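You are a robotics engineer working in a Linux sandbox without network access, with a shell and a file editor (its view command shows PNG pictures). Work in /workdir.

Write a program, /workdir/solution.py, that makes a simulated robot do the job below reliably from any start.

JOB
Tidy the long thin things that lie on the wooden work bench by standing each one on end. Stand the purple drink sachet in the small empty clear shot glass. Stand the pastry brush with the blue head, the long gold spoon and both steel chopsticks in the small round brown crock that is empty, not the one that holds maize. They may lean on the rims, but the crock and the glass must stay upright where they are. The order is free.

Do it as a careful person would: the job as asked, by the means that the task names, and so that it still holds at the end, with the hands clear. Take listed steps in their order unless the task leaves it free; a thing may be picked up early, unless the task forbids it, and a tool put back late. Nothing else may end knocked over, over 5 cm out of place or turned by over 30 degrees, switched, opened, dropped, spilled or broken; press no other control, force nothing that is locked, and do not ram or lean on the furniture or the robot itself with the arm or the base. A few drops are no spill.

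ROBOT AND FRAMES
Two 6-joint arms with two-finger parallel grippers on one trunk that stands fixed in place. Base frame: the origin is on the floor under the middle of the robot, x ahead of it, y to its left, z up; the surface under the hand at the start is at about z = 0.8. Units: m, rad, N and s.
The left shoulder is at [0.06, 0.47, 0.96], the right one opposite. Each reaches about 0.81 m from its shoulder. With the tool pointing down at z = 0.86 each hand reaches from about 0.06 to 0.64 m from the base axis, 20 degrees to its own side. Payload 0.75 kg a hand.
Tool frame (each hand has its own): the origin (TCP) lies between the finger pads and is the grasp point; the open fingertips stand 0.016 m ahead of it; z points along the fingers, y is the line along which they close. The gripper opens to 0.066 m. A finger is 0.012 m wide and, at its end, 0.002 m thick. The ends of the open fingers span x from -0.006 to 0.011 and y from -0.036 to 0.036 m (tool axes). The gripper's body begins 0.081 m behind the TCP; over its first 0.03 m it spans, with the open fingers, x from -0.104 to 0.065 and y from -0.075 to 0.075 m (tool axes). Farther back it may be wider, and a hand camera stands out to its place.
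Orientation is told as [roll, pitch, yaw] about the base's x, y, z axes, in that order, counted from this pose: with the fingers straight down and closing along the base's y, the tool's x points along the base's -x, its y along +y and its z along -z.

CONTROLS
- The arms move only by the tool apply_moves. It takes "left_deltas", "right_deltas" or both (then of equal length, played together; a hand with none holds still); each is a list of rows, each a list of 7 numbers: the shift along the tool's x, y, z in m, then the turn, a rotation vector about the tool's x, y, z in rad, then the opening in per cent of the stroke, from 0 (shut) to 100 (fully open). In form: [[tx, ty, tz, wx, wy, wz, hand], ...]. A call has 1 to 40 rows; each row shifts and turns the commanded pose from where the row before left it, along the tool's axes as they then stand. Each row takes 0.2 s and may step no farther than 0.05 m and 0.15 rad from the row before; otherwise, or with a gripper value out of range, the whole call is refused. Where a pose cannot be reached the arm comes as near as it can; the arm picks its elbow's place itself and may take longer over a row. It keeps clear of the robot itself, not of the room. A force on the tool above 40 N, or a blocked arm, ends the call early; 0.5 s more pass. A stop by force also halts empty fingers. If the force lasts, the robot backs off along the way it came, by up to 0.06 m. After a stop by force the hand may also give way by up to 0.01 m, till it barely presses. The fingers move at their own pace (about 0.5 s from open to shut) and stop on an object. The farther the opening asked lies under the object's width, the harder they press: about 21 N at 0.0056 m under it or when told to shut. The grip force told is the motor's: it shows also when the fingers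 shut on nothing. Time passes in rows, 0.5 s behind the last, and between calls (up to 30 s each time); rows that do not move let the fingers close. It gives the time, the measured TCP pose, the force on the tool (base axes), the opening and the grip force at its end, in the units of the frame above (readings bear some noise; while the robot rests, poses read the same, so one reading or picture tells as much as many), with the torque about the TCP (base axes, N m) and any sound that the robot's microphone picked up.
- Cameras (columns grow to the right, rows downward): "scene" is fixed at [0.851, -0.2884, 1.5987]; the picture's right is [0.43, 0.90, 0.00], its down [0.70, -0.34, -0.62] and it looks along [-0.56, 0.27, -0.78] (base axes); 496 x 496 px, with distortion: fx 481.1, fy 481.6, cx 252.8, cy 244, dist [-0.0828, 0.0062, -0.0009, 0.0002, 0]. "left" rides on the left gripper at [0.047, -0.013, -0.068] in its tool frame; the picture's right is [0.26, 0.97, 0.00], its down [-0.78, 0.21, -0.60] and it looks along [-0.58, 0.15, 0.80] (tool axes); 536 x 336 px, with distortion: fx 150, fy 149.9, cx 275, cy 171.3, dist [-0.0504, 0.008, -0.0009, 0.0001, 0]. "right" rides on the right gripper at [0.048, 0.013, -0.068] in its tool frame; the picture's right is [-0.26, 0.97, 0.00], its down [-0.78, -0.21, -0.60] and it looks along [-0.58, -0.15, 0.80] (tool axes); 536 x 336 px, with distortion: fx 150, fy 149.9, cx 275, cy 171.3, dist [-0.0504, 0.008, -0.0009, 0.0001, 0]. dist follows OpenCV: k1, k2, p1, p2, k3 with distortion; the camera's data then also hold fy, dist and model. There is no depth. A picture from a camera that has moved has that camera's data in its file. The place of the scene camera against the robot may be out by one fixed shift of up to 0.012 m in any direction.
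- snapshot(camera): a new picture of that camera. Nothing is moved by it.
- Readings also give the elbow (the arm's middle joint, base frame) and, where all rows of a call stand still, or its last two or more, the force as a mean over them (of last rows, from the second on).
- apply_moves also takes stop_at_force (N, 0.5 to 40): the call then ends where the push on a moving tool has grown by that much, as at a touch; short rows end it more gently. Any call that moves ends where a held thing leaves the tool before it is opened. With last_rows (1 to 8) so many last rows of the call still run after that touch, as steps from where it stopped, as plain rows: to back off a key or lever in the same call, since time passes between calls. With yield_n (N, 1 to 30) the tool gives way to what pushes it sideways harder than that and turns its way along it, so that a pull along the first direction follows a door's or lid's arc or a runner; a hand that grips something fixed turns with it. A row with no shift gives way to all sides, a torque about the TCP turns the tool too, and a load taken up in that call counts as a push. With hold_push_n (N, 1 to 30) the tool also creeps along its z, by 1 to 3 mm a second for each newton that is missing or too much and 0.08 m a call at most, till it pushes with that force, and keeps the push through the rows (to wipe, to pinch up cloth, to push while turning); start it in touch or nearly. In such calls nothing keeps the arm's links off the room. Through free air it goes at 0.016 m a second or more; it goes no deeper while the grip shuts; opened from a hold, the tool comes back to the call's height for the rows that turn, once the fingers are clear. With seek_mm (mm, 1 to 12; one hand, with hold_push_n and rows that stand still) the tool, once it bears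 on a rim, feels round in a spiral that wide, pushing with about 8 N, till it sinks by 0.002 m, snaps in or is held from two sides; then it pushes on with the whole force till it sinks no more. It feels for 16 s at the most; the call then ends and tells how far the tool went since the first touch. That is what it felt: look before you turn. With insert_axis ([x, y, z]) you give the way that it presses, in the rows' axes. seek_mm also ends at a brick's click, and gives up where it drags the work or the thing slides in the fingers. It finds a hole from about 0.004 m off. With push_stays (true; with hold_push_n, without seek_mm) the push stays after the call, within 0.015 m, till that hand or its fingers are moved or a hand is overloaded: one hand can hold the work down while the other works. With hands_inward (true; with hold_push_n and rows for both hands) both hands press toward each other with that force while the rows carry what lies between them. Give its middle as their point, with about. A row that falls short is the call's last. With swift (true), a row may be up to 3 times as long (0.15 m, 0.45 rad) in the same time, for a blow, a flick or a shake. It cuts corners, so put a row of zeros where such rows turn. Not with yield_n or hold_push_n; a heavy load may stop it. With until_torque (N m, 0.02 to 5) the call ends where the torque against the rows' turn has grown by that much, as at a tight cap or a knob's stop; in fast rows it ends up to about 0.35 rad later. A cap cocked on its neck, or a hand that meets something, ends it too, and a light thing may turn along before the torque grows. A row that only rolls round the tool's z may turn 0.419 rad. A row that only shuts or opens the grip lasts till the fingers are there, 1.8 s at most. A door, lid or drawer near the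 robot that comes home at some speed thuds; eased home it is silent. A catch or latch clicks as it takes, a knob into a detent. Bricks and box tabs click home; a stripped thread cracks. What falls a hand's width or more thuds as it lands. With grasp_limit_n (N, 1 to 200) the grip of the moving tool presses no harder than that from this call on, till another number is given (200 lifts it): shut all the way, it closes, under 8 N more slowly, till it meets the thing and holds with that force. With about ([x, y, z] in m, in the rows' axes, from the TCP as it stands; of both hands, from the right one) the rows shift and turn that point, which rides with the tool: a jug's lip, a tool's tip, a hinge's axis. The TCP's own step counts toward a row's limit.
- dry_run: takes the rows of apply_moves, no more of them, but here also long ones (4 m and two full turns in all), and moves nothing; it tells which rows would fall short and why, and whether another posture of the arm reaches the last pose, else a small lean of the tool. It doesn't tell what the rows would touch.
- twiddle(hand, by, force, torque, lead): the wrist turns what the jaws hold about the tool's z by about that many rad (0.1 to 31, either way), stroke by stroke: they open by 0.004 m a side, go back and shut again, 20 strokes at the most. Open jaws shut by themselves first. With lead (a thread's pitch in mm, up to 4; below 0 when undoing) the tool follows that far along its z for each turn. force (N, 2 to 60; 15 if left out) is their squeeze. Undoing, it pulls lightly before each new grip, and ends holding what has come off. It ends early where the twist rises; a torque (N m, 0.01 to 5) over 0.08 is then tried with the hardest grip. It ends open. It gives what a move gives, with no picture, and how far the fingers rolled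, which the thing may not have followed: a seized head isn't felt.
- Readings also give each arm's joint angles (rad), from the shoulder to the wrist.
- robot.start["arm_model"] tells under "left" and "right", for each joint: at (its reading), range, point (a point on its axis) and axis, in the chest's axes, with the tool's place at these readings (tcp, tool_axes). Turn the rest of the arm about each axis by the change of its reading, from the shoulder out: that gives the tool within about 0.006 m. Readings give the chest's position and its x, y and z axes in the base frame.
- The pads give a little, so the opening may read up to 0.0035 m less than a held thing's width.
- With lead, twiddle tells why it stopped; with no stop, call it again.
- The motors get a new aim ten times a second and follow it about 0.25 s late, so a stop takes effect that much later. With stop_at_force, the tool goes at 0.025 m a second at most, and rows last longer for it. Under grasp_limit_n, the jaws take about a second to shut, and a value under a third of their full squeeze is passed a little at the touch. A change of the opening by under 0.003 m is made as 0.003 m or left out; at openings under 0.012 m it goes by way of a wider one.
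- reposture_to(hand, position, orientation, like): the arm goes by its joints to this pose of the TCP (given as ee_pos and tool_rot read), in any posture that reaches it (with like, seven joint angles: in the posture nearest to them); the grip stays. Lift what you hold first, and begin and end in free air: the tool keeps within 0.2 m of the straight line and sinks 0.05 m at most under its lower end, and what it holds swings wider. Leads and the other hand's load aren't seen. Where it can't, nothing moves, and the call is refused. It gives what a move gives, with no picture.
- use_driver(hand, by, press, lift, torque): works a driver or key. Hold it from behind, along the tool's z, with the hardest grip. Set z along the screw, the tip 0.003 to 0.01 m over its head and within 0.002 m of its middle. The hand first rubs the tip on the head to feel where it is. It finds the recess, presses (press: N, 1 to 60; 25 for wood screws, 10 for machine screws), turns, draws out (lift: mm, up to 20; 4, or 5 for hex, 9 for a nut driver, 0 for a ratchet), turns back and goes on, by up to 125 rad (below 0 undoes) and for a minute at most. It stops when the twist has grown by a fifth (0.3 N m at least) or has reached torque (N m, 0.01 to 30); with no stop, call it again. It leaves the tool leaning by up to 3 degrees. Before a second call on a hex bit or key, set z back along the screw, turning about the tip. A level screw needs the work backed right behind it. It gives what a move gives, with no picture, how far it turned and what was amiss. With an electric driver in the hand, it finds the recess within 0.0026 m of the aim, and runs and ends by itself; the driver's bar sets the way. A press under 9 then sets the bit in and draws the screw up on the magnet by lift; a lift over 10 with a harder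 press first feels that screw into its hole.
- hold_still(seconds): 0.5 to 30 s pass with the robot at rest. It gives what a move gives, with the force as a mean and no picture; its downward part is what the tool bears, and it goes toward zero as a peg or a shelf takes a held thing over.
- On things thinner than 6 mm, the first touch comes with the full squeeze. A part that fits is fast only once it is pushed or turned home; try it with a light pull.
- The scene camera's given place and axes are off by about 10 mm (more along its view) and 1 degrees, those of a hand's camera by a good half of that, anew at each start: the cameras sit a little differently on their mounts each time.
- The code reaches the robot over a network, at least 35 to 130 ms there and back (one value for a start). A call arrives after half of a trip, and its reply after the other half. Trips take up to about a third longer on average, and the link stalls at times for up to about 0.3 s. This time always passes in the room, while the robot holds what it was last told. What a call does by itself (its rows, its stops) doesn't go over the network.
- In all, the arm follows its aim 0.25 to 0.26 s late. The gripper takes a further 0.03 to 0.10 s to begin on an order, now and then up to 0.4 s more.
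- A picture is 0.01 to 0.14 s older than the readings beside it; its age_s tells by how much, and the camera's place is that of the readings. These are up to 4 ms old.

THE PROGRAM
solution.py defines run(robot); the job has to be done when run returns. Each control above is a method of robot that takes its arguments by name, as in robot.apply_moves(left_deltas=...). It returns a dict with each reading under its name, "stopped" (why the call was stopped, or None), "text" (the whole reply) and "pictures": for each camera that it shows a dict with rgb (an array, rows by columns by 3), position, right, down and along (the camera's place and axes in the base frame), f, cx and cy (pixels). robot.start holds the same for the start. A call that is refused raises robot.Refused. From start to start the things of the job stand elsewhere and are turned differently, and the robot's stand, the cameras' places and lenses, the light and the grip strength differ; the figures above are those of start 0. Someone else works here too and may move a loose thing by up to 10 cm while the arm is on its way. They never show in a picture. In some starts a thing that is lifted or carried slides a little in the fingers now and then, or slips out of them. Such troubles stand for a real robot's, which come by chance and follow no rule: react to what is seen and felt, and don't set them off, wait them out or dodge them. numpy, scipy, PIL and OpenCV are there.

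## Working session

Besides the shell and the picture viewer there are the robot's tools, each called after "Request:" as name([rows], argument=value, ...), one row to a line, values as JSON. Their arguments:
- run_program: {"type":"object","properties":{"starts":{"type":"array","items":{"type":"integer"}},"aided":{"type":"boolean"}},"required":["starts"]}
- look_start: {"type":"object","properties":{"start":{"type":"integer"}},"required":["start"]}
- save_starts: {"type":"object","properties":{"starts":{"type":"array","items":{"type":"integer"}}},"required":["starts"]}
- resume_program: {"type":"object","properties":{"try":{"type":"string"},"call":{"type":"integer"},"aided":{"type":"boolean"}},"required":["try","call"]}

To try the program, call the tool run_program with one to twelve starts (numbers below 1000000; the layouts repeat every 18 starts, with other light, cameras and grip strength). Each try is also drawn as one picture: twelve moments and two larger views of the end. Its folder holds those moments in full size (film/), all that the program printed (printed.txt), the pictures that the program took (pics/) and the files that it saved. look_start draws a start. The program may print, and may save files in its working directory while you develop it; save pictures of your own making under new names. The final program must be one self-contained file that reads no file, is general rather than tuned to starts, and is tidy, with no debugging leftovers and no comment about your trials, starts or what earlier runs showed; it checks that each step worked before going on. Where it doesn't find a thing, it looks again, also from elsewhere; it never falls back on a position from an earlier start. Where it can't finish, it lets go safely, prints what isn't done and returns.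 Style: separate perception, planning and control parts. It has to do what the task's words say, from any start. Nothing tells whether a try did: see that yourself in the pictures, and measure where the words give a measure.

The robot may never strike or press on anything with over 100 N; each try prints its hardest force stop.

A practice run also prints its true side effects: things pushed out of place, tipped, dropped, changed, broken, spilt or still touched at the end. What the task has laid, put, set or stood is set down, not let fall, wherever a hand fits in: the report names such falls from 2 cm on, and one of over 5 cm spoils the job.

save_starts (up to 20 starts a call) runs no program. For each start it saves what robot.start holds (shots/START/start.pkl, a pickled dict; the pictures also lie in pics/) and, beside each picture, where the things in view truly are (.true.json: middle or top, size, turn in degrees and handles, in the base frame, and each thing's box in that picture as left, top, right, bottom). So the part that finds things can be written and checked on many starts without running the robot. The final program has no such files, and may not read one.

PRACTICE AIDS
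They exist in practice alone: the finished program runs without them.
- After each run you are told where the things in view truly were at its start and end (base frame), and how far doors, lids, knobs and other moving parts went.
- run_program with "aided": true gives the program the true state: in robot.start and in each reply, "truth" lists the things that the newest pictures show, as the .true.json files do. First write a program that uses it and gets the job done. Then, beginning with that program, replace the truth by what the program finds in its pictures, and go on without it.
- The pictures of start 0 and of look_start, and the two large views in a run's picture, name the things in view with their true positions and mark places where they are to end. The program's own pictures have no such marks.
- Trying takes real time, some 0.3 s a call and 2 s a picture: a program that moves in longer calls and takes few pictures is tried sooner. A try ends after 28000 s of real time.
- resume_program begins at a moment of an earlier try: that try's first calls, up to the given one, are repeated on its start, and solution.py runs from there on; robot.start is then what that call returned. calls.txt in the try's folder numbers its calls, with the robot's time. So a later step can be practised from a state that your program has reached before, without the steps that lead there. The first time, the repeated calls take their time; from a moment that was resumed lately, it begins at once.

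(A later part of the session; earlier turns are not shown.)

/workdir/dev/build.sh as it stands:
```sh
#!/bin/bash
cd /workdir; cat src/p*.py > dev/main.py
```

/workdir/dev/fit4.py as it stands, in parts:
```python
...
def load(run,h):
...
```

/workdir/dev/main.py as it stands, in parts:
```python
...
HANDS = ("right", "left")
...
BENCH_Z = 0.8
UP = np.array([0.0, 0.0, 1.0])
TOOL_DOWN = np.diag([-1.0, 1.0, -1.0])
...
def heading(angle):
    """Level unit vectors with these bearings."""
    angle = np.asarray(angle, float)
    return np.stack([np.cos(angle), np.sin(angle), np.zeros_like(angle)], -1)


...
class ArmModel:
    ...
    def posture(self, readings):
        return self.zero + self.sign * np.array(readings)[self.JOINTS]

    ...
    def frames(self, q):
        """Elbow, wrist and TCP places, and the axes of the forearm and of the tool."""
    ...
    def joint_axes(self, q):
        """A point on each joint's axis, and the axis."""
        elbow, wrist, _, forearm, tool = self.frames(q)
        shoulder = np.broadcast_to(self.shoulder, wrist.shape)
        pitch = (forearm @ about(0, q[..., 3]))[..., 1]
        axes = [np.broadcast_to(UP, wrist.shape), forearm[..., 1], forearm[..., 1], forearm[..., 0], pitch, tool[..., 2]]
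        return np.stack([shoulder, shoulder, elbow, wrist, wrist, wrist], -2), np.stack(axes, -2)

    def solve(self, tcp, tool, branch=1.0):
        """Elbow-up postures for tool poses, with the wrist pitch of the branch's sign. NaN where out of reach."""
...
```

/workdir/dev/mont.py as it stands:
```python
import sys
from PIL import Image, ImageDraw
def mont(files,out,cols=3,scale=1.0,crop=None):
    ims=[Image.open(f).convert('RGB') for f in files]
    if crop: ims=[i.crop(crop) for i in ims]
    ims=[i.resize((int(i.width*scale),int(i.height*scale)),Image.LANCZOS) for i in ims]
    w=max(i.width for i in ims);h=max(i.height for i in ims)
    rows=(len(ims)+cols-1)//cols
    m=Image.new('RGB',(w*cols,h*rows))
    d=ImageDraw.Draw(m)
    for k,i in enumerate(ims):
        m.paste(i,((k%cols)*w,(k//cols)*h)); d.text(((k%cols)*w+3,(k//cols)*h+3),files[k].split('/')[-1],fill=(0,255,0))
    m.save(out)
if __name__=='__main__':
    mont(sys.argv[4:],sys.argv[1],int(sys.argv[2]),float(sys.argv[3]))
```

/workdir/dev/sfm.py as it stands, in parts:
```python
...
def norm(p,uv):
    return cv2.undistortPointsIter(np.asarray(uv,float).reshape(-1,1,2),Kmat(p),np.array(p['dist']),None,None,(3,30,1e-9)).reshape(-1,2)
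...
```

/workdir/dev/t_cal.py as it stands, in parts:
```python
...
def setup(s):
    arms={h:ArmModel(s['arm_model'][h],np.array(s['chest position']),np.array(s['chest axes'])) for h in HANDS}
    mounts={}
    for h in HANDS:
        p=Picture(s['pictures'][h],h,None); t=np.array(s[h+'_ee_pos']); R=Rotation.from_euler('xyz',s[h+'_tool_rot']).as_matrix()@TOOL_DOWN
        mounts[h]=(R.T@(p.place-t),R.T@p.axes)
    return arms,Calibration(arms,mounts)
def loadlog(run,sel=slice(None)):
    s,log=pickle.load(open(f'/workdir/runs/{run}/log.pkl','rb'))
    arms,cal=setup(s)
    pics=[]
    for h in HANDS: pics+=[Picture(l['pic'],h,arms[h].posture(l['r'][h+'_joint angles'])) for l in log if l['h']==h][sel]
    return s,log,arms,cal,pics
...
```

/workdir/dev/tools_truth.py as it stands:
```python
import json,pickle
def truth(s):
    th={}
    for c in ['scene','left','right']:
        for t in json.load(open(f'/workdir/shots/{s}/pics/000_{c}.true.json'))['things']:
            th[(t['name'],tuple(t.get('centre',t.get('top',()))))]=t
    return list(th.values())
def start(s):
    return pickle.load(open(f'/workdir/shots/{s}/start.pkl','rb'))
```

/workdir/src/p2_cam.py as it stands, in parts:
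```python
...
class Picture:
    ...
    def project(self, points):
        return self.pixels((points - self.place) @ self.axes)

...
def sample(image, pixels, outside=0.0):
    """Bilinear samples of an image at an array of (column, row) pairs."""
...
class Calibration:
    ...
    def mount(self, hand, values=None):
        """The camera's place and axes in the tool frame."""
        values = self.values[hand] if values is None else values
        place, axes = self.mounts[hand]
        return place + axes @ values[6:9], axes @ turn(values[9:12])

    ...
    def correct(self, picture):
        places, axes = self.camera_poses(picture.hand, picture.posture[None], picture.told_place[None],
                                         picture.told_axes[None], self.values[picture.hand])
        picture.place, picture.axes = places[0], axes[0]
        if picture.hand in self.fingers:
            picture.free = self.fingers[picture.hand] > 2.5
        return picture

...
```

View /workdir/start0/pics/000_scene.png

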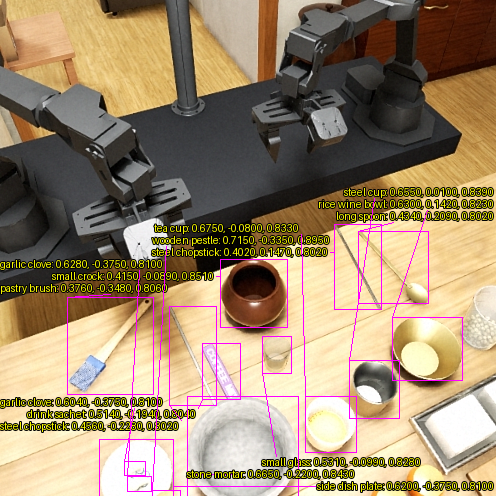

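```bash
cd /workdir; python3 - <<'E'
import sys; sys.path.insert(0,'dev')
from tools_truth import *
for t in truth(0): print(t)
s=start(0); print(s.keys()); print(s['text'][:1500])
E
ls shots/0 shots/0/pics pics runs/005_start0
```

```text
{'name': 'drink sachet', 'centre': [0.514, -0.194, 0.804], 'size': [0.125, 0.022, 0.008], 'yaw': 4.0, 'tilt': 0, 'foot_top_z': [0.8, 0.808], 'box': [302, 118, 321, 171]}
{'name': 'pastry brush', 'centre': [0.376, -0.348, 0.806], 'size': [0.206, 0.036, 0.011], 'yaw': -54.0, 'tilt': 0, 'foot_top_z': [0.8, 0.811], 'handles': [[0.354, -0.317, 0.805]], 'box': [187, 42, 255, 148]}
{'name': 'long spoon', 'centre': [0.434, 0.209, 0.802], 'size': [0.211, 0.04, 0.007], 'yaw': 5.0, 'tilt': 1, 'foot_top_z': [0.797, 0.808], 'box': [504, 29, 559, 113]}
{'name': 'steel chopstick', 'centre': [0.456, -0.228, 0.802], 'size': [0.224, 0.006, 0.003], 'yaw': 3.0, 'tilt': 0, 'foot_top_z': [0.8, 0.803], 'box': [274, 61, 303, 170]}
{'name': 'steel chopstick', 'centre': [0.402, 0.147, 0.802], 'size': [0.224, 0.006, 0.003], 'yaw': -8.0, 'tilt': 0, 'foot_top_z': [0.8, 0.803], 'box': [465, -6, 549, 110]}
{'name': 'small crock', 'centre': [0.415, -0.089, 0.851], 'size': [0.12, 0.12, 0.102], 'yaw': -8.0, 'tilt': 0, 'foot_top_z': [0.8, 0.902], 'box': [338, 33, 445, 130]}
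{'name': 'small glass', 'centre': [0.531, -0.099, 0.828], 'size': [0.046, 0.047, 0.056], 'yaw': -3.0, 'tilt': 0, 'foot_top_z': [0.8, 0.856]}
{'name': 'garlic clove', 'centre': [0.604, -0.375, 0.81], 'size': [0.034, 0.018, 0.017], 'yaw': 90.0, 'tilt': 13, 'foot_top_z': [0.798, 0.822], 'box': [242, 192, 255, 200]}
{'name': 'stone mortar', 'centre': [0.665, -0.22, 0.843], 'size': [0.156, 0.148, 0.086], 'yaw': 90.0, 'tilt': 0, 'foot_top_z': [0.8, 0.886], 'box': [283, 180, 350, 241]}
{'name': 'side dish plate', 'centre': [0.62, -0.375, 0.81], 'size': [0.108, 0.108, 0.019], 'yaw': 90.0, 'tilt': 0, 'foot_top_z': [0.8, 0.819], 'box': [230, 185, 271, 214]}
{'name': 'garlic clove', 'centre': [0.628, -0.375, 0.81], 'size': [0.034, 0.018, 0.017], 'yaw': 90.0, 'tilt': 13, 'foot_top_z': [0.798, 0.822], 'box': [246, 198, 257, 205]}
{'name': 'wooden pestle', 'centre': [0.715, -0.335, 0.895], 'size': [0.042, 0.042, 0.19], 'yaw': 90.0, 'tilt': 0, 'foot_top_z': [0.8, 0.99], 'handles': [[0.715, -0.335, 0.935]], 'box': [266, 213, 282, 289]}
{'name': 'tea cup', 'centre': [0.675, -0.08, 0.833], 'size': [0.076, 0.076, 0.066], 'yaw': 90.0, 'tilt': 0, 'foot_top_z': [0.8, 0.866], 'box': [350, 186, 371, 218]}
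{'name': 'rice wine bowl', 'centre': [0.63, 0.142, 0.823], 'size': [0.116, 0.118, 0.046], 'yaw': 90.0, 'tilt': 0, 'foot_top_z': [0.8, 0.846]}
{'name': 'steel cup', 'centre': [0.655, 0.01, 0.839], 'size': [0.072, 0.072, 0.078], 'yaw': 90.0, 'tilt': 0, 'foot_top_z': [0.8, 0.878]}
dict_keys(['stopped', 'text', 'time', 'left_ee_pos', 'left_tool_rot', 'left_ft_force', 'left_ft_torque', 'left_opening', 'left_grip_force', 'left_joint angles', 'left_elbow', 'right_ee_pos', 'right_tool_rot', 'right_ft_force', 'right_ft_torque', 'right_opening', 'right_grip_force', 'right_joint angles', 'right_elbow', 'chest position', 'chest axes', 'pictures', 'arm_model'])
time: 0.0
left_ee_pos: [0.2865, 0.0464, 1.0393]
left_tool_rot: [0.016, 0.007, 0.0]
left_ft_force: [-0.6, 1.5, -0.6]
left_ft_torque: [-0.08, -0.03, -0.04]
left_opening: 0.066
left_grip_force: 0.0
left_joint angles: [1.08, 0.457, 0.0, 0.993, 0.0, 1.709, 1.079]
left_elbow: [0.148, 0.3059, 1.203]
right_ee_pos: [0.3945, -0.255, 1.0411]
right_tool_rot: [-0.009, 0.011, 0.002]
right_ft_force: [-0.7, -0.5, -0.1]
right_ft_torque: [0.0, 0.03, 0.02]
right_opening: 0.066
right_grip_force: 0.0
right_joint angles: [0.572, 0.14, 0.0, 1.457, -0.002, 1.559, 0.571]
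right_elbow: [0.145, -0.4161, 1.2491]
chest position: [-0.0, -0.0001, 0.9599]
chest axes: [[1.0, 0.0, 0.0], [0.0, 1.0, 0.0], [0.0, 0.0, 1.0]]
pics:
a.png
b.png
h0.png
h1.png
m0.png
m1.png
m2.png

runs/005_start0:
cal0.pkl
cal1.pkl
calls.txt
film
film.png
log.pkl
matches.pkl
pics
printed.txt
solution.py

shots/0:
pics
start.pkl

shots/0/pics:
000_left.json
000_left.png
000_left.true.json
000_right.json
000_right.png
000_right.true.json
000_scene.json
000_scene.png
000_scene.true.json
```

```bash
cd /workdir; cat > dev/t_lag.py <<'E'
from t_cal import *
np.set_printoptions(precision=4,suppress=True)
for run in ['005_start0','005_start6','004_start21']:
    s,log=pickle.load(open(f'/workdir/runs/{run}/log.pkl','rb')); arms,cal=setup(s)
    for h in HANDS:
        a=arms[h]; L=[l for l in log if l['h']==h]
        q=np.array([a.posture(l['r'][h+'_joint angles']) for l in L]); c=np.array([a.solve(np.array(l['cmd'][0]),np.array(l['cmd'][1])) for l in L])
        e=(c-q)[1:]; d=np.sign(np.diff(q,axis=0)); big=np.abs(np.diff(c,axis=0))>0.06
        el,wr,tcp,_,_=a.frames(q[1:]); P,A=a.joint_axes(q[1:])
        print(run,h)
        for j in range(6):
            g=lambda p:np.cross(p-P[:,j],UP*-1).__mul__(A[:,j]).sum(1)
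            X=np.c_[d[:,j],np.ones(len(e))]
            if j in(1,2,3,4): X=np.c_[X,g(wr),g(tcp)]
            m=big[:,j]&(np.abs(e).max(1)<.1)
            k=np.linalg.lstsq(X[m],e[m,j],rcond=None)[0]; print('  j',j,k,'res',np.std(e[m,j]-X[m]@k).round(4),m.sum())
E
python3 dev/t_lag.py; sed -n 1,12p runs/005_start0/calls.txt; python3 - <<'E'
import pickle
s,log=pickle.load(open('/workdir/runs/005_start0/log.pkl','rb'))
print(log[3]['r']['text']); print({k:v for k,v in log[3]['pic'].items() if k!='rgb'})
E
```

```text
005_start0 right
  j 0 [0.003  0.0003] res 0.0011 33
  j 1 [ 0.0148  0.0015 -0.0417 -0.0077] res 0.0024 29
  j 2 [ 0.0079  0.0066 -0.0471 -0.0009] res 0.0016 34
  j 3 [ 0.0016  0.0008  0.     -0.038 ] res 0.0023 33
  j 4 [ 0.0035  0.001   0.     -0.0264] res 0.0028 33
  j 5 [0.0026 0.0006] res 0.0027 34
005_start0 left
  j 0 [0.0031 0.0007] res 0.0016 32
  j 1 [ 0.015   0.0063 -0.0539 -0.0085] res 0.0025 29
  j 2 [ 0.0072  0.0026 -0.0403  0.0076] res 0.003 33
  j 3 [ 0.0025 -0.0024  0.     -0.0474] res 0.0045 33
  j 4 [ 0.0034  0.0001  0.     -0.0251] res 0.0026 32
  j 5 [ 0.0038 -0.0001] res 0.0042 32
005_start6 right
  j 0 [ 0.003  -0.0009] res 0.0012 33
  j 1 [ 0.0163  0.0049 -0.0448 -0.0144] res 0.0023 29
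  j 2 [ 0.0074  0.0107 -0.059  -0.0008] res 0.003 34
  j 3 [ 0.0027  0.0009  0.     -0.0315] res 0.0036 33
  j 4 [ 0.0043  0.0008  0.     -0.0221] res 0.003 33
  j 5 [0.0033 0.0009] res 0.0039 34
005_start6 left
  j 0 [ 0.0023 -0.0001] res 0.0014 32
  j 1 [ 0.0175  0.0027 -0.0526 -0.0032] res 0.002 29
  j 2 [ 0.0079 -0.0006 -0.0241  0.0031] res 0.0037 33
  j 3 [ 0.0035 -0.001   0.     -0.0352] res 0.0032 33
  j 4 [ 0.0041  0.0009  0.     -0.0217] res 0.0028 32
  j 5 [ 0.0035 -0.0009] res 0.0038 32
004_start21 right
  j 0 [ 0.003  -0.0005] res 0.0014 18
  j 1 [ 0.0164  0.0087 -0.073   0.007 ] res 0.0024 21
  j 2 [ 0.0081 -0.0023 -0.0035 -0.0105] res 0.0022 19
  j 3 [ 0.0015  0.0009  0.     -0.0395] res 0.002 20
  j 4 [ 0.0027 -0.0004  0.     -0.0408] res 0.0023 19
  j 5 [0.0034 0.0001] res 0.0023 21
004_start21 left
  j 0 [0.0024 0.0004] res 0.0011 18
  j 1 [ 0.0158  0.01   -0.0554 -0.0129] res 0.0021 18
  j 2 [ 0.0081 -0.023   0.0689 -0.0158] res 0.0022 19
  j 3 [ 0.003  -0.0005  0.     -0.037 ] res 0.0025 18
  j 4 [ 0.0033 -0.0006  0.     -0.0078] res 0.0022 18
  j 5 [0.0033 0.0001] res 0.0024 21
1 2.1 s reposture_to
2 3.2 s reposture_to
3 4.3 s hold_still
4 4.3 s snapshot
5 6.0 s reposture_to
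6 7.0 s hold_still
7 7.1 s snapshot
8 9.5 s reposture_to
9 10.6 s hold_still
10 10.6 s snapshot
11 12.3 s reposture_to
12 13.4 s hold_still
time: 13.4
left_ee_pos: [0.3041, 0.5001, 1.1152]
left_tool_rot: [-0.004, 0.017, -0.002]
left_ft_force: [11.0, 0.6, 7.0]
left_mean force: [10.74, -0.03, 5.49]
left_ft_torque: [-0.04, -0.35, 0.02]
left_opening: 0.066
left_grip_force: 0.1
left_joint angles: [-0.124, -0.347, 0.0, 1.742, 0.002, 1.765, -0.126]
left_elbow: [0.014, 0.464, 1.2621]
right_ee_pos: [0.2868, -0.2219, 1.0302]
right_tool_rot: [0.269, 0.007, 2.363]
right_ft_force: [-8.8, -9.0, -5.5]
right_mean force: [-9.07, -9.29, -5.43]
right_ft_torque: [0.06, -0.2, 0.01]
right_opening: 0.066
right_grip_force: 0.0
right_joint angles: [0.829, 0.105, 0.0, 1.564, 0.002, 1.742, -1.534]
right_elbow: [0.121, -0.4031, 1.252]
chest position: [-0.0, -0.0001, 0.9599]
chest axes: [[1.0, 0.0, 0.0], [0.0, 1.0, 0.0], [0.0, 0.0, 1.0]]
{'position': array([ 0.3259, -0.2516,  1.0996]), 'right': array([-0.8386, -0.4818,  0.254 ]), 'down': array([-0.3048,  0.8017,  0.5142]), 'along': array([-0.4514,  0.3537, -0.8192]), 'f': 150.0, 'cx': 275.0, 'cy': 171.3, 'fy': 149.9, 'dist': array([-0.0504,  0.008 , -0.0009,  0.0001,  0.    ]), 'model': 'radial', 'age_s': 0.125}
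```

```bash
cd /workdir; ls runs/005_start0/film runs/003_start0/film; python3 -c "
from PIL import Image; import glob
for f in sorted(glob.glob('runs/005_start0/film/*'))[:20]: print(f,Image.open(f).size)"; python3 dev/mont.py pics/a.png 3 1 $(ls runs/005_start0/film/*.png runs/005_start0/film/*.jpg 2>/dev/null| sed -n '2,7p')
```

```text
runs/003_start0/film:
00_0s.png
01_6s.png
02_6s.png
03_11s.png
04_17s.png
05_17s.png
06_22s.png
07_22s.png
08_27s.png
09_32s.png
10_32s.png
11_34s.png

runs/005_start0/film:
00_0s.png
01_19s.png
02_35s.png
03_55s.png
04_71s.png
05_88s.png
06_109s.png
07_130s.png
08_159s.png
09_188s.png
10_224s.png
11_255s.png
runs/005_start0/film/00_0s.png (640, 400)
runs/005_start0/film/01_19s.png (640, 400)
runs/005_start0/film/02_35s.png (640, 400)
runs/005_start0/film/03_55s.png (640, 400)
runs/005_start0/film/04_71s.png (640, 400)
runs/005_start0/film/05_88s.png (640, 400)
runs/005_start0/film/06_109s.png (640, 400)
runs/005_start0/film/07_130s.png (640, 400)
runs/005_start0/film/08_159s.png (640, 400)
runs/005_start0/film/09_188s.png (640, 400)
runs/005_start0/film/10_224s.png (640, 400)
runs/005_start0/film/11_255s.png (640, 400)
```

View /workdir/pics/a.png

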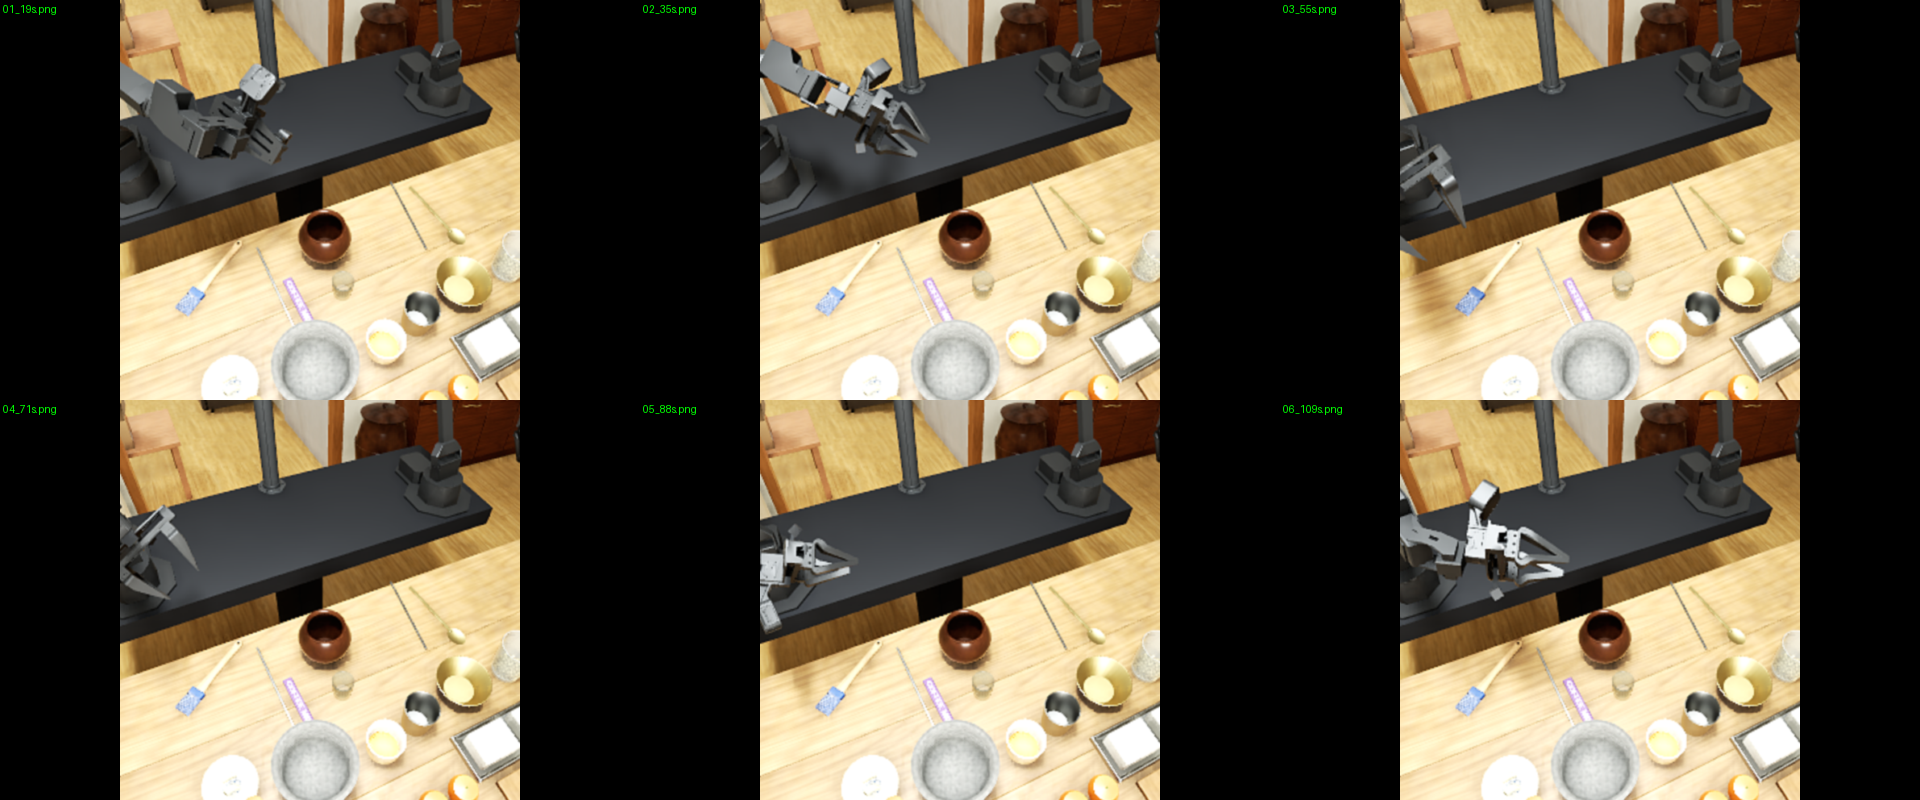

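```bash
cd /workdir; cat > dev/t_shape.py <<'E'
from t_ortho import *
rows=[]
for run in ['005_start0','005_start6']:
    s,log,arms,cal,pics=loadlog(run,slice(0,20)); cal.fit(pics)
    s,log,arms,_,pics=loadlog(run)
    for h in HANDS: v=cal.values[h]; print(h,np.degrees(v[:6]),v[6:9]*1000,np.degrees(v[9:]))
    ims=[]
    for t in truth(int(run.split('start')[1])):
        if t['name'] not in('drink sachet','pastry brush','long spoon','steel chopstick'): continue
        d=heading(np.radians(t['yaw'])); n=np.cross(UP,d); res=0.00028
        V,U=np.meshgrid(np.arange(-.028,.028,res),np.arange(-.126,.126,res),indexing='ij')
        G=np.array(t['centre'])+U[...,None]*d-V[...,None]*n
        acc=0;W=1e-9
        for p in pics:
            cal.correct(p); u=p.project(G); dd=np.linalg.norm(G-p.place,axis=-1)
            w=(sample(p.free.astype(np.float32),u)>.99)*((p.place[2]-.8)/dd**2)**8
            acc=acc+sample(p.rgb,u)*w[...,None]; W=W+w
        im=(acc/W[...,None]).astype(np.uint8)
        for k in range(-12,13): x=int((k*.01+.126)/res); cv2.line(im,(x,0),(x,14 if k%5==0 else 6),(255,0,0))
        for k in range(-2,3): y=int((k*.01+.028)/res); cv2.line(im,(0,y),(8,y),(255,0,0))
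        ims.append(im)
    rows.append(np.vstack(ims))
cv2.imwrite('pics/a.png',np.hstack(rows)[...,::-1])
E
python3 dev/t_shape.py
```

```text
right [-0.6  -0.4   0.39  1.85 -1.31 -0.86] [ 2.26 -1.41 13.12] [ 0.57 -0.36 -0.13]
left [ 0.35 -0.1  -0.19 -1.3  -0.89  1.69] [-3.18 -4.73 12.75] [ 0.08  0.34 -0.2 ]
right [-0.71 -0.06 -0.76  2.66  1.98 -0.03] [-4.18  0.15  2.41] [0.08 0.18 0.24]
left [-0.17 -0.42  0.11  0.78  1.53 -0.14] [6.86 3.03 6.94] [-0.02 -0.33 -0.02]
```

View /workdir/pics/a.png

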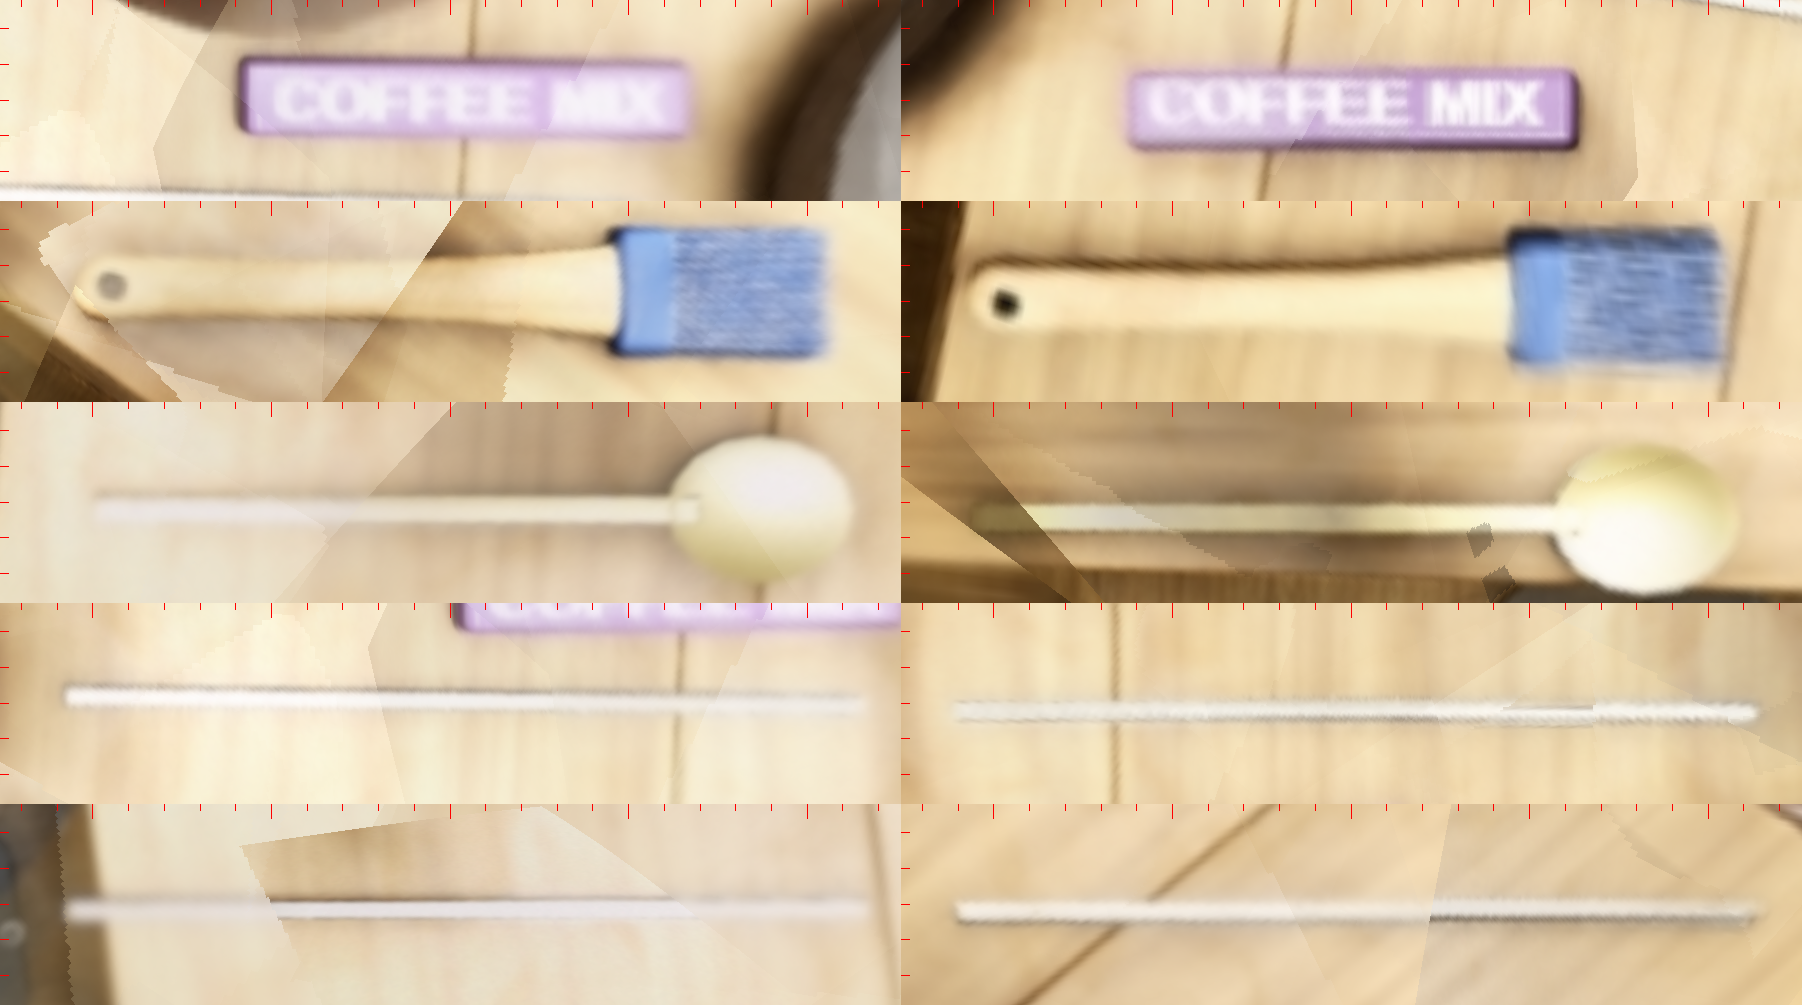

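```bash
cd /workdir; cat > src/p3_world.py <<'E'


# ----------------------------------------------------------------------------------------------------------------
# The things of the job, and what is known about where they are
# ----------------------------------------------------------------------------------------------------------------

@dataclass(frozen=True)
class VesselKind:
    """A round vessel: its outer and inner radii at some heights over the bench."""
    name: str
    heights: tuple
    outer: tuple
    inner: tuple
    floor: float

    @property
    def height(self):
        return self.heights[-1]


CROCK = VesselKind("crock", (0.0, 0.02, 0.05, 0.075, 0.092, 0.102), (0.036, 0.05, 0.06, 0.053, 0.043, 0.045),
                   (0.028, 0.043, 0.053, 0.046, 0.036, 0.037), 0.005)
GLASS = VesselKind("shot glass", (0.0, 0.056), (0.018, 0.023), (0.014, 0.0205), 0.008)


@dataclass(frozen=True)
class Kind:
    """A long thing. Stations are measured from its foot, the end that it is to stand on."""
    name: str
    stations: tuple
    half_widths: tuple
    thickness: float
    grips: tuple
    squeeze: float
    home: VesselKind
    reversible: bool

    @property
    def length(self):
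        return self.stations[-1]

    def half_width(self, station):
        return np.interp(station, self.stations, self.half_widths)

    def cloud(self):
        """Middles of balls as wide as its thickness that fill it (along, across, out of its face)."""
        radius = self.thickness / 2
        points = []
        for station in np.linspace(radius, self.length - radius, round(self.length / 0.006)):
            side = max(self.half_width(station) - radius, 0.0)
            points += [(station, across, 0.0) for across in np.linspace(-side, side, 1 + int(side / 0.003))]
        return np.array(points)


SACHET = Kind("drink sachet", (0.0, 0.125), (0.011, 0.011), 0.008, (0.09, 0.1, 0.11), 6.0, GLASS, True)
BRUSH = Kind("pastry brush", (0.0, 0.058, 0.059, 0.095, 0.206), (0.018, 0.018, 0.0125, 0.009, 0.0085), 0.011,
             (0.14, 0.155, 0.17, 0.185), 20.0, CROCK, False)
SPOON = Kind("long spoon", (0.0, 0.005, 0.012, 0.025, 0.038, 0.045, 0.05, 0.211),
             (0.003, 0.012, 0.017, 0.02, 0.017, 0.012, 0.0035, 0.0035), 0.005, (0.14, 0.155, 0.17, 0.185), 20.0, CROCK, False)
CHOPSTICK = Kind("steel chopstick", (0.0, 0.224), (0.003, 0.003), 0.003, (0.14, 0.155, 0.17, 0.185, 0.2), 20.0, CROCK, True)


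@dataclass
class Rod:
    """A long thing at a place. The columns of `axes` run along it from the foot, across it and out of its face."""
    kind: Kind
    foot: np.ndarray
    axes: np.ndarray

    @classmethod
    def lying(cls, kind, middle, bearing):
        along = heading(bearing)
        centre = np.array([middle[0], middle[1], BENCH_Z + kind.thickness / 2])
        return cls(kind, centre - along * kind.length / 2, np.stack([along, np.cross(UP, along), UP], -1))

    @property
    def middle(self):
        return self.at(self.kind.length / 2)

    def at(self, station):
        return self.foot + np.multiply.outer(station, self.axes[:, 0])

    def reversed(self):
        return Rod(self.kind, self.at(self.kind.length), self.axes * [-1, -1, 1])

    def placed(self, origin, axes):
        """This rod, given in a frame, in the base frame."""
        return Rod(self.kind, origin + axes @ self.foot, axes @ self.axes)

    def seen_from(self, origin, axes):
        return Rod(self.kind, (self.foot - origin) @ axes, axes.T @ self.axes)

    def cloud(self):
        return self.foot + self.kind.cloud() @ self.axes.T

    def distance(self, points):
        """About how far points are from its surface."""
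        along, across, out = np.moveaxis((points - self.foot) @ self.axes, -1, 0)
        radius = self.kind.thickness / 2
        nearest = np.clip(along, radius, self.kind.length - radius)
        beside = np.maximum(np.abs(across) - np.maximum(self.kind.half_width(nearest) - radius, 0.0), 0.0)
        return np.sqrt((along - nearest) ** 2 + beside ** 2 + out ** 2) - radius


@dataclass
class Vessel:
    kind: VesselKind
    centre: np.ndarray

    def polar(self, points):
        return np.hypot(points[..., 0] - self.centre[0], points[..., 1] - self.centre[1]), points[..., 2] - BENCH_Z

    def distance(self, points):
        """About how far points are from it, taken as a solid."""
        radius, height = self.polar(points)
        beside = radius - np.interp(height, self.kind.heights, self.kind.outer)
        over = height - self.kind.height
        return np.hypot(np.maximum(beside, 0.0), np.maximum(over, 0.0)) + np.minimum(np.maximum(beside, over), 0.0)

    def room(self, points):
        """How far points in it or over it are from its wall."""
        radius, height = self.polar(points)
        beside = np.interp(height, self.kind.heights, self.kind.inner) - radius
        over = height - self.kind.height
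        return np.where(over > 0, np.hypot(np.maximum(beside, 0.0), over), beside)


class Clutter:
    """The other things on the bench, as a map of heights."""

    CELL = 0.006
    X = np.arange(0.24, 0.86, CELL)
    Y = np.arange(-0.72, 0.72, CELL)
    Z = np.arange(BENCH_Z + CELL / 2, 1.14, CELL)

    def __init__(self, heights):
        self.heights = heights
        free = self.Z > heights[..., None]
        self.field = ((ndimage.distance_transform_edt(free) - 0.5) * self.CELL).astype(np.float32)

    def distance(self, points):
        cells = np.rint((points - [self.X[0], self.Y[0], self.Z[0]]) / self.CELL).astype(int)
        inside = np.clip(cells, 0, np.array(self.field.shape) - 1)
        beyond = np.linalg.norm(cells - inside, axis=-1) * self.CELL
        return np.hypot(np.maximum(self.field[inside[..., 0], inside[..., 1], inside[..., 2]], 0.0), beyond)


@dataclass
class World:
    clutter: Clutter
    vessels: dict = field(default_factory=dict)
    lying: list = field(default_factory=list)
    standing: list = field(default_factory=list)
E
cat > dev/t_survey.py <<'E'
from t_cal import *
from tools_truth import start
arms,cal=setup(start(0))
T=[(0.37,-0.46,1.02,0,0,0),(0.36,-0.28,1.00,0,0,-50),(0.36,-0.10,1.00,0,0,10),(0.38,0.06,1.04,0,-20,50),(0.50,0.0,1.04,0,30,170),
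(0.53,-0.20,1.04,0,10,150),(0.45,-0.10,1.04,0,60,160),(0.42,-0.38,1.02,0,40,100),(0.44,-0.27,1.12,30,0,70),(0.52,-0.40,1.04,0,10,-110),(0.42,-0.13,1.03,0,60,-75),(0.40,-0.12,1.13,-25,0,-40)]
for t in T:
    R=Rotation.from_euler('xyz',t[3:],degrees=True).as_matrix()@TOOL_DOWN; q=arms['right'].solve(np.array(t[:3]),R)
    p,ax=cal.mount('right'); print(t,q,'cam',t[:3]+R@p,R@ax[:,2],'low',(t[:3]+np.array([[-.11,0,-.1],[0,.075,-.08],[0,-.075,-.08],[.065,0,-.07],[0,0,.016]])@R.T)[:,2].min().round(3))
E
sh dev/build.sh; python3 dev/t_survey.py
```

```text
(0.37, -0.46, 1.02, 0, 0, 0) [ 0.03 -1.53  1.68  0.    1.42  0.03] cam [ 0.32 -0.45  1.09] [ 0.58 -0.15 -0.8 ] low 1.004
(0.36, -0.28, 1.0, 0, 0, -50) [ 0.56 -1.37  1.57  0.    1.37  1.44] cam [ 0.34 -0.23  1.07] [ 0.25 -0.54 -0.8 ] low 0.984
(0.36, -0.1, 1.0, 0, 0, 10) [ 0.89 -0.96  0.99  0.    1.54  0.72] cam [ 0.31 -0.1   1.07] [ 0.6  -0.05 -0.8 ] low 0.984
(0.38, 0.06, 1.04, 0, -20, 50) [1.05  nan  nan  nan  nan  nan] cam [0.33 0.01 1.09] [ 0.64  0.53 -0.56] low 1.025
(0.5, 0.0, 1.04, 0, 30, 170) [0.96  nan  nan  nan  nan  nan] cam [ 0.51 -0.01  1.12] [-0.07  0.17 -0.98] low 1.026
(0.53, -0.2, 1.04, 0, 10, 150) [ 0.58 -0.68  0.4  -0.16  1.77 -2.08] cam [ 0.56 -0.23  1.12] [-0.3   0.35 -0.89] low 1.024
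(0.45, -0.1, 1.04, 0, 60, 160) [ 1.08 -0.89  1.09 -1.07  1.35 -1.47] cam [ 0.41 -0.1   1.12] [ 0.43  0.01 -0.9 ] low 0.995
(0.42, -0.38, 1.02, 0, 40, 100) [ 0.57 -1.2   1.45 -0.64  1.63 -1.11] cam [ 0.41 -0.38  1.1 ] [ 0.16 -0.04 -0.99] low 1.008
(0.44, -0.27, 1.12, 30, 0, 70) [ 0.34 -0.69  0.21  0.49  2.41 -0.57] cam [ 0.45 -0.32  1.19] [-0.05  0.63 -0.77] low 1.106
(0.52, -0.4, 1.04, 0, 10, -110) [ 0.08 -1.06  1.02  0.16  1.53  2.  ] cam [ 0.54 -0.37  1.12] [-0.29 -0.35 -0.89] low 1.024
(0.42, -0.13, 1.03, 0, 60, -75) [ 0.4  -1.04  1.36  1.1   1.29  1.36] cam [ 0.44 -0.16  1.11] [-0.25  0.35 -0.9 ] low 0.985
(0.4, -0.12, 1.13, -25, 0, -40) [0.81  nan  nan  nan  nan  nan] cam [ 0.39 -0.06  1.19] [ 0.14 -0.74 -0.66] low 1.115
```

```bash
cd /workdir; python3 - <<'E'
import sys; sys.path.insert(0,'dev')
from tools_truth import *
import numpy as np
for s in range(18):
    T=truth(s); o=[]
    for n in ['small crock','small glass','drink sachet','pastry brush','long spoon','steel chopstick']:
        for t in T:
            if t['name']==n:
                c=np.array(t['centre'][:2]); o.append('%s(%.2f,%.2f|%4d) R%.2f L%.2f'%(n.split()[-1][:3],*c,t['yaw'],np.hypot(*(c-[.06,-.47])),np.hypot(*(c-[.06,.47]))))
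    print(s,'  '.join(o))
E
```

```text
0 cro(0.41,-0.09|  -8) R0.52 L0.66  gla(0.53,-0.10|  -3) R0.60 L0.74  sac(0.51,-0.19|   4) R0.53 L0.80  bru(0.38,-0.35| -54) R0.34 L0.88  spo(0.43,0.21|   5) R0.78 L0.46  cho(0.46,-0.23|   3) R0.46 L0.80  cho(0.40,0.15|  -8) R0.71 L0.47
1 cro(0.43,-0.07| 169) R0.54 L0.66  gla(0.57,-0.01|-144) R0.69 L0.70  sac(0.44,-0.19|-162) R0.48 L0.76  bru(0.36,-0.37| 127) R0.31 L0.89  spo(0.41,0.35|  46) R0.89 L0.37  cho(0.45,-0.23|-180) R0.46 L0.80  cho(0.44,0.14|  58) R0.72 L0.50
2 cro(0.47,0.06| -18) R0.67 L0.58  gla(0.52,-0.12|  60) R0.58 L0.75  sac(0.40,-0.15| -95) R0.47 L0.70  bru(0.43,-0.38| -21) R0.38 L0.93  spo(0.42,0.41| -35) R0.95 L0.37  cho(0.45,-0.23|-180) R0.46 L0.80  cho(0.38,0.23|   3) R0.77 L0.40
3 cro(0.53,-0.05|  90) R0.63 L0.70  gla(0.55,-0.16|  90) R0.58 L0.80  sac(0.45,-0.19| -32) R0.48 L0.77  bru(0.36,-0.42| 123) R0.30 L0.94  spo(0.45,0.34|  54) R0.90 L0.41  cho(0.44,-0.27| 176) R0.43 L0.83  cho(0.43,0.11|-141) R0.69 L0.52
4 cro(0.46,0.08|  60) R0.68 L0.56  gla(0.46,-0.18| 152) R0.49 L0.77  sac(0.37,-0.14| 114) R0.46 L0.68  bru(0.41,-0.40| -33) R0.36 L0.93  spo(0.37,0.43|  51) R0.95 L0.31  cho(0.41,-0.28|   3) R0.40 L0.82  cho(0.39,0.19|  -2) R0.73 L0.43
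5 cro(0.49,0.15|-103) R0.75 L0.54  gla(0.63,0.07| -92) R0.78 L0.69  sac(0.52,-0.10|-105) R0.59 L0.73  bru(0.49,-0.26| -17) R0.48 L0.84  spo(0.41,0.42| 116) R0.96 L0.36  cho(0.50,-0.18|-180) R0.53 L0.78  cho(0.44,0.27| -12) R0.83 L0.43
6 cro(0.41,-0.07| -42) R0.53 L0.65  gla(0.57,-0.06| -12) R0.66 L0.73  sac(0.49,-0.23|-170) R0.50 L0.82  bru(0.41,-0.45|  10) R0.35 L0.98  spo(0.32,0.30| -88) R0.82 L0.31  cho(0.45,-0.28|-180) R0.43 L0.85  cho(0.48,0.13|-129) R0.73 L0.54
7 cro(0.53,0.05|  90) R0.70 L0.63  gla(0.55,-0.14|  98) R0.59 L0.78  sac(0.40,-0.04|  94) R0.55 L0.62  bru(0.37,-0.27|   2) R0.37 L0.80  spo(0.40,0.41|-124) R0.94 L0.34  cho(0.42,-0.18|  -4) R0.46 L0.74  cho(0.39,0.24| -14) R0.79 L0.40
8 cro(0.44,0.03|-128) R0.63 L0.58  gla(0.58,0.01|  -8) R0.71 L0.70  sac(0.52,-0.14| 172) R0.57 L0.76  bru(0.48,-0.28| 160) R0.46 L0.86  spo(0.50,0.46| 144) R1.03 L0.44  cho(0.49,-0.17|   0) R0.53 L0.77  cho(0.51,0.30|-180) R0.89 L0.48
9 cro(0.49,-0.02|  41) R0.62 L0.65  gla(0.63,-0.14|  99) R0.66 L0.83  sac(0.50,-0.24|  33) R0.49 L0.83  bru(0.50,-0.44|-148) R0.45 L1.01  spo(0.46,0.34|-174) R0.91 L0.42  cho(0.50,-0.32| -13) R0.47 L0.91  cho(0.45,0.14|  20) R0.72 L0.51
10 cro(0.46,0.15| -26) R0.74 L0.52  gla(0.41,-0.02|-160) R0.57 L0.60  sac(0.41,-0.13|-159) R0.49 L0.69  bru(0.38,-0.30|-135) R0.36 L0.84  spo(0.47,0.45| -17) R1.01 L0.41  cho(0.52,-0.19|  99) R0.54 L0.80  cho(0.46,0.32| -15) R0.88 L0.43
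11 cro(0.45,0.06| 173) R0.66 L0.56  gla(0.57,-0.03|-162) R0.67 L0.71  sac(0.51,-0.21|-173) R0.52 L0.81  bru(0.35,-0.41| -57) R0.30 L0.93  spo(0.39,0.39|-178) R0.92 L0.34  cho(0.45,-0.28|-180) R0.43 L0.85  cho(0.53,0.31|  89) R0.91 L0.49
12 cro(0.42,0.03|  55) R0.61 L0.57  gla(0.54,-0.18|  99) R0.56 L0.81  sac(0.36,-0.18|-141) R0.42 L0.71  bru(0.47,-0.36|-129) R0.43 L0.93  spo(0.44,0.36| -35) R0.91 L0.39  cho(0.45,-0.23|-180) R0.46 L0.80  cho(0.46,0.25|-180) R0.82 L0.46
13 cro(0.53,0.05|  90) R0.70 L0.63  gla(0.45,-0.07|-152) R0.56 L0.66  sac(0.48,-0.13|-180) R0.54 L0.73  bru(0.45,-0.37| -43) R0.40 L0.92  spo(0.39,0.44|   7) R0.97 L0.33  cho(0.44,-0.18|  -7) R0.48 L0.75  cho(0.40,0.23|-136) R0.78 L0.41
14 cro(0.45,-0.04| -13) R0.58 L0.65  gla(0.58,-0.11|-170) R0.63 L0.78  sac(0.47,-0.20| -55) R0.49 L0.78  bru(0.40,-0.42|  39) R0.34 L0.95  spo(0.50,0.36|  -9) R0.94 L0.45  cho(0.45,-0.28|-180) R0.43 L0.85  cho(0.46,0.12| -44) R0.71 L0.53
15 cro(0.46,-0.01| -92) R0.61 L0.63  gla(0.49,-0.13|  -5) R0.55 L0.74  sac(0.48,-0.18|-180) R0.51 L0.77  bru(0.45,-0.42|  45) R0.39 L0.97  spo(0.46,0.42|  91) R0.97 L0.40  cho(0.47,-0.28|-180) R0.45 L0.85  cho(0.42,0.21| -25) R0.77 L0.45
16 cro(0.45,-0.01| 128) R0.60 L0.62  gla(0.54,-0.17| 166) R0.56 L0.79  sac(0.45,-0.18| 126) R0.48 L0.76  bru(0.47,-0.39| -51) R0.42 L0.95  spo(0.40,0.32| -74) R0.86 L0.37  cho(0.36,-0.23|  86) R0.39 L0.76  cho(0.46,0.20|-180) R0.78 L0.48
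17 cro(0.48,0.01| -14) R0.64 L0.62  gla(0.52,-0.11|  59) R0.58 L0.74  sac(0.48,-0.18|-180) R0.51 L0.77  bru(0.39,-0.36|  67) R0.35 L0.89  spo(0.39,0.34| -27) R0.88 L0.36  cho(0.47,-0.23| 172) R0.47 L0.81  cho(0.42,0.13|   2) R0.70 L0.50
```

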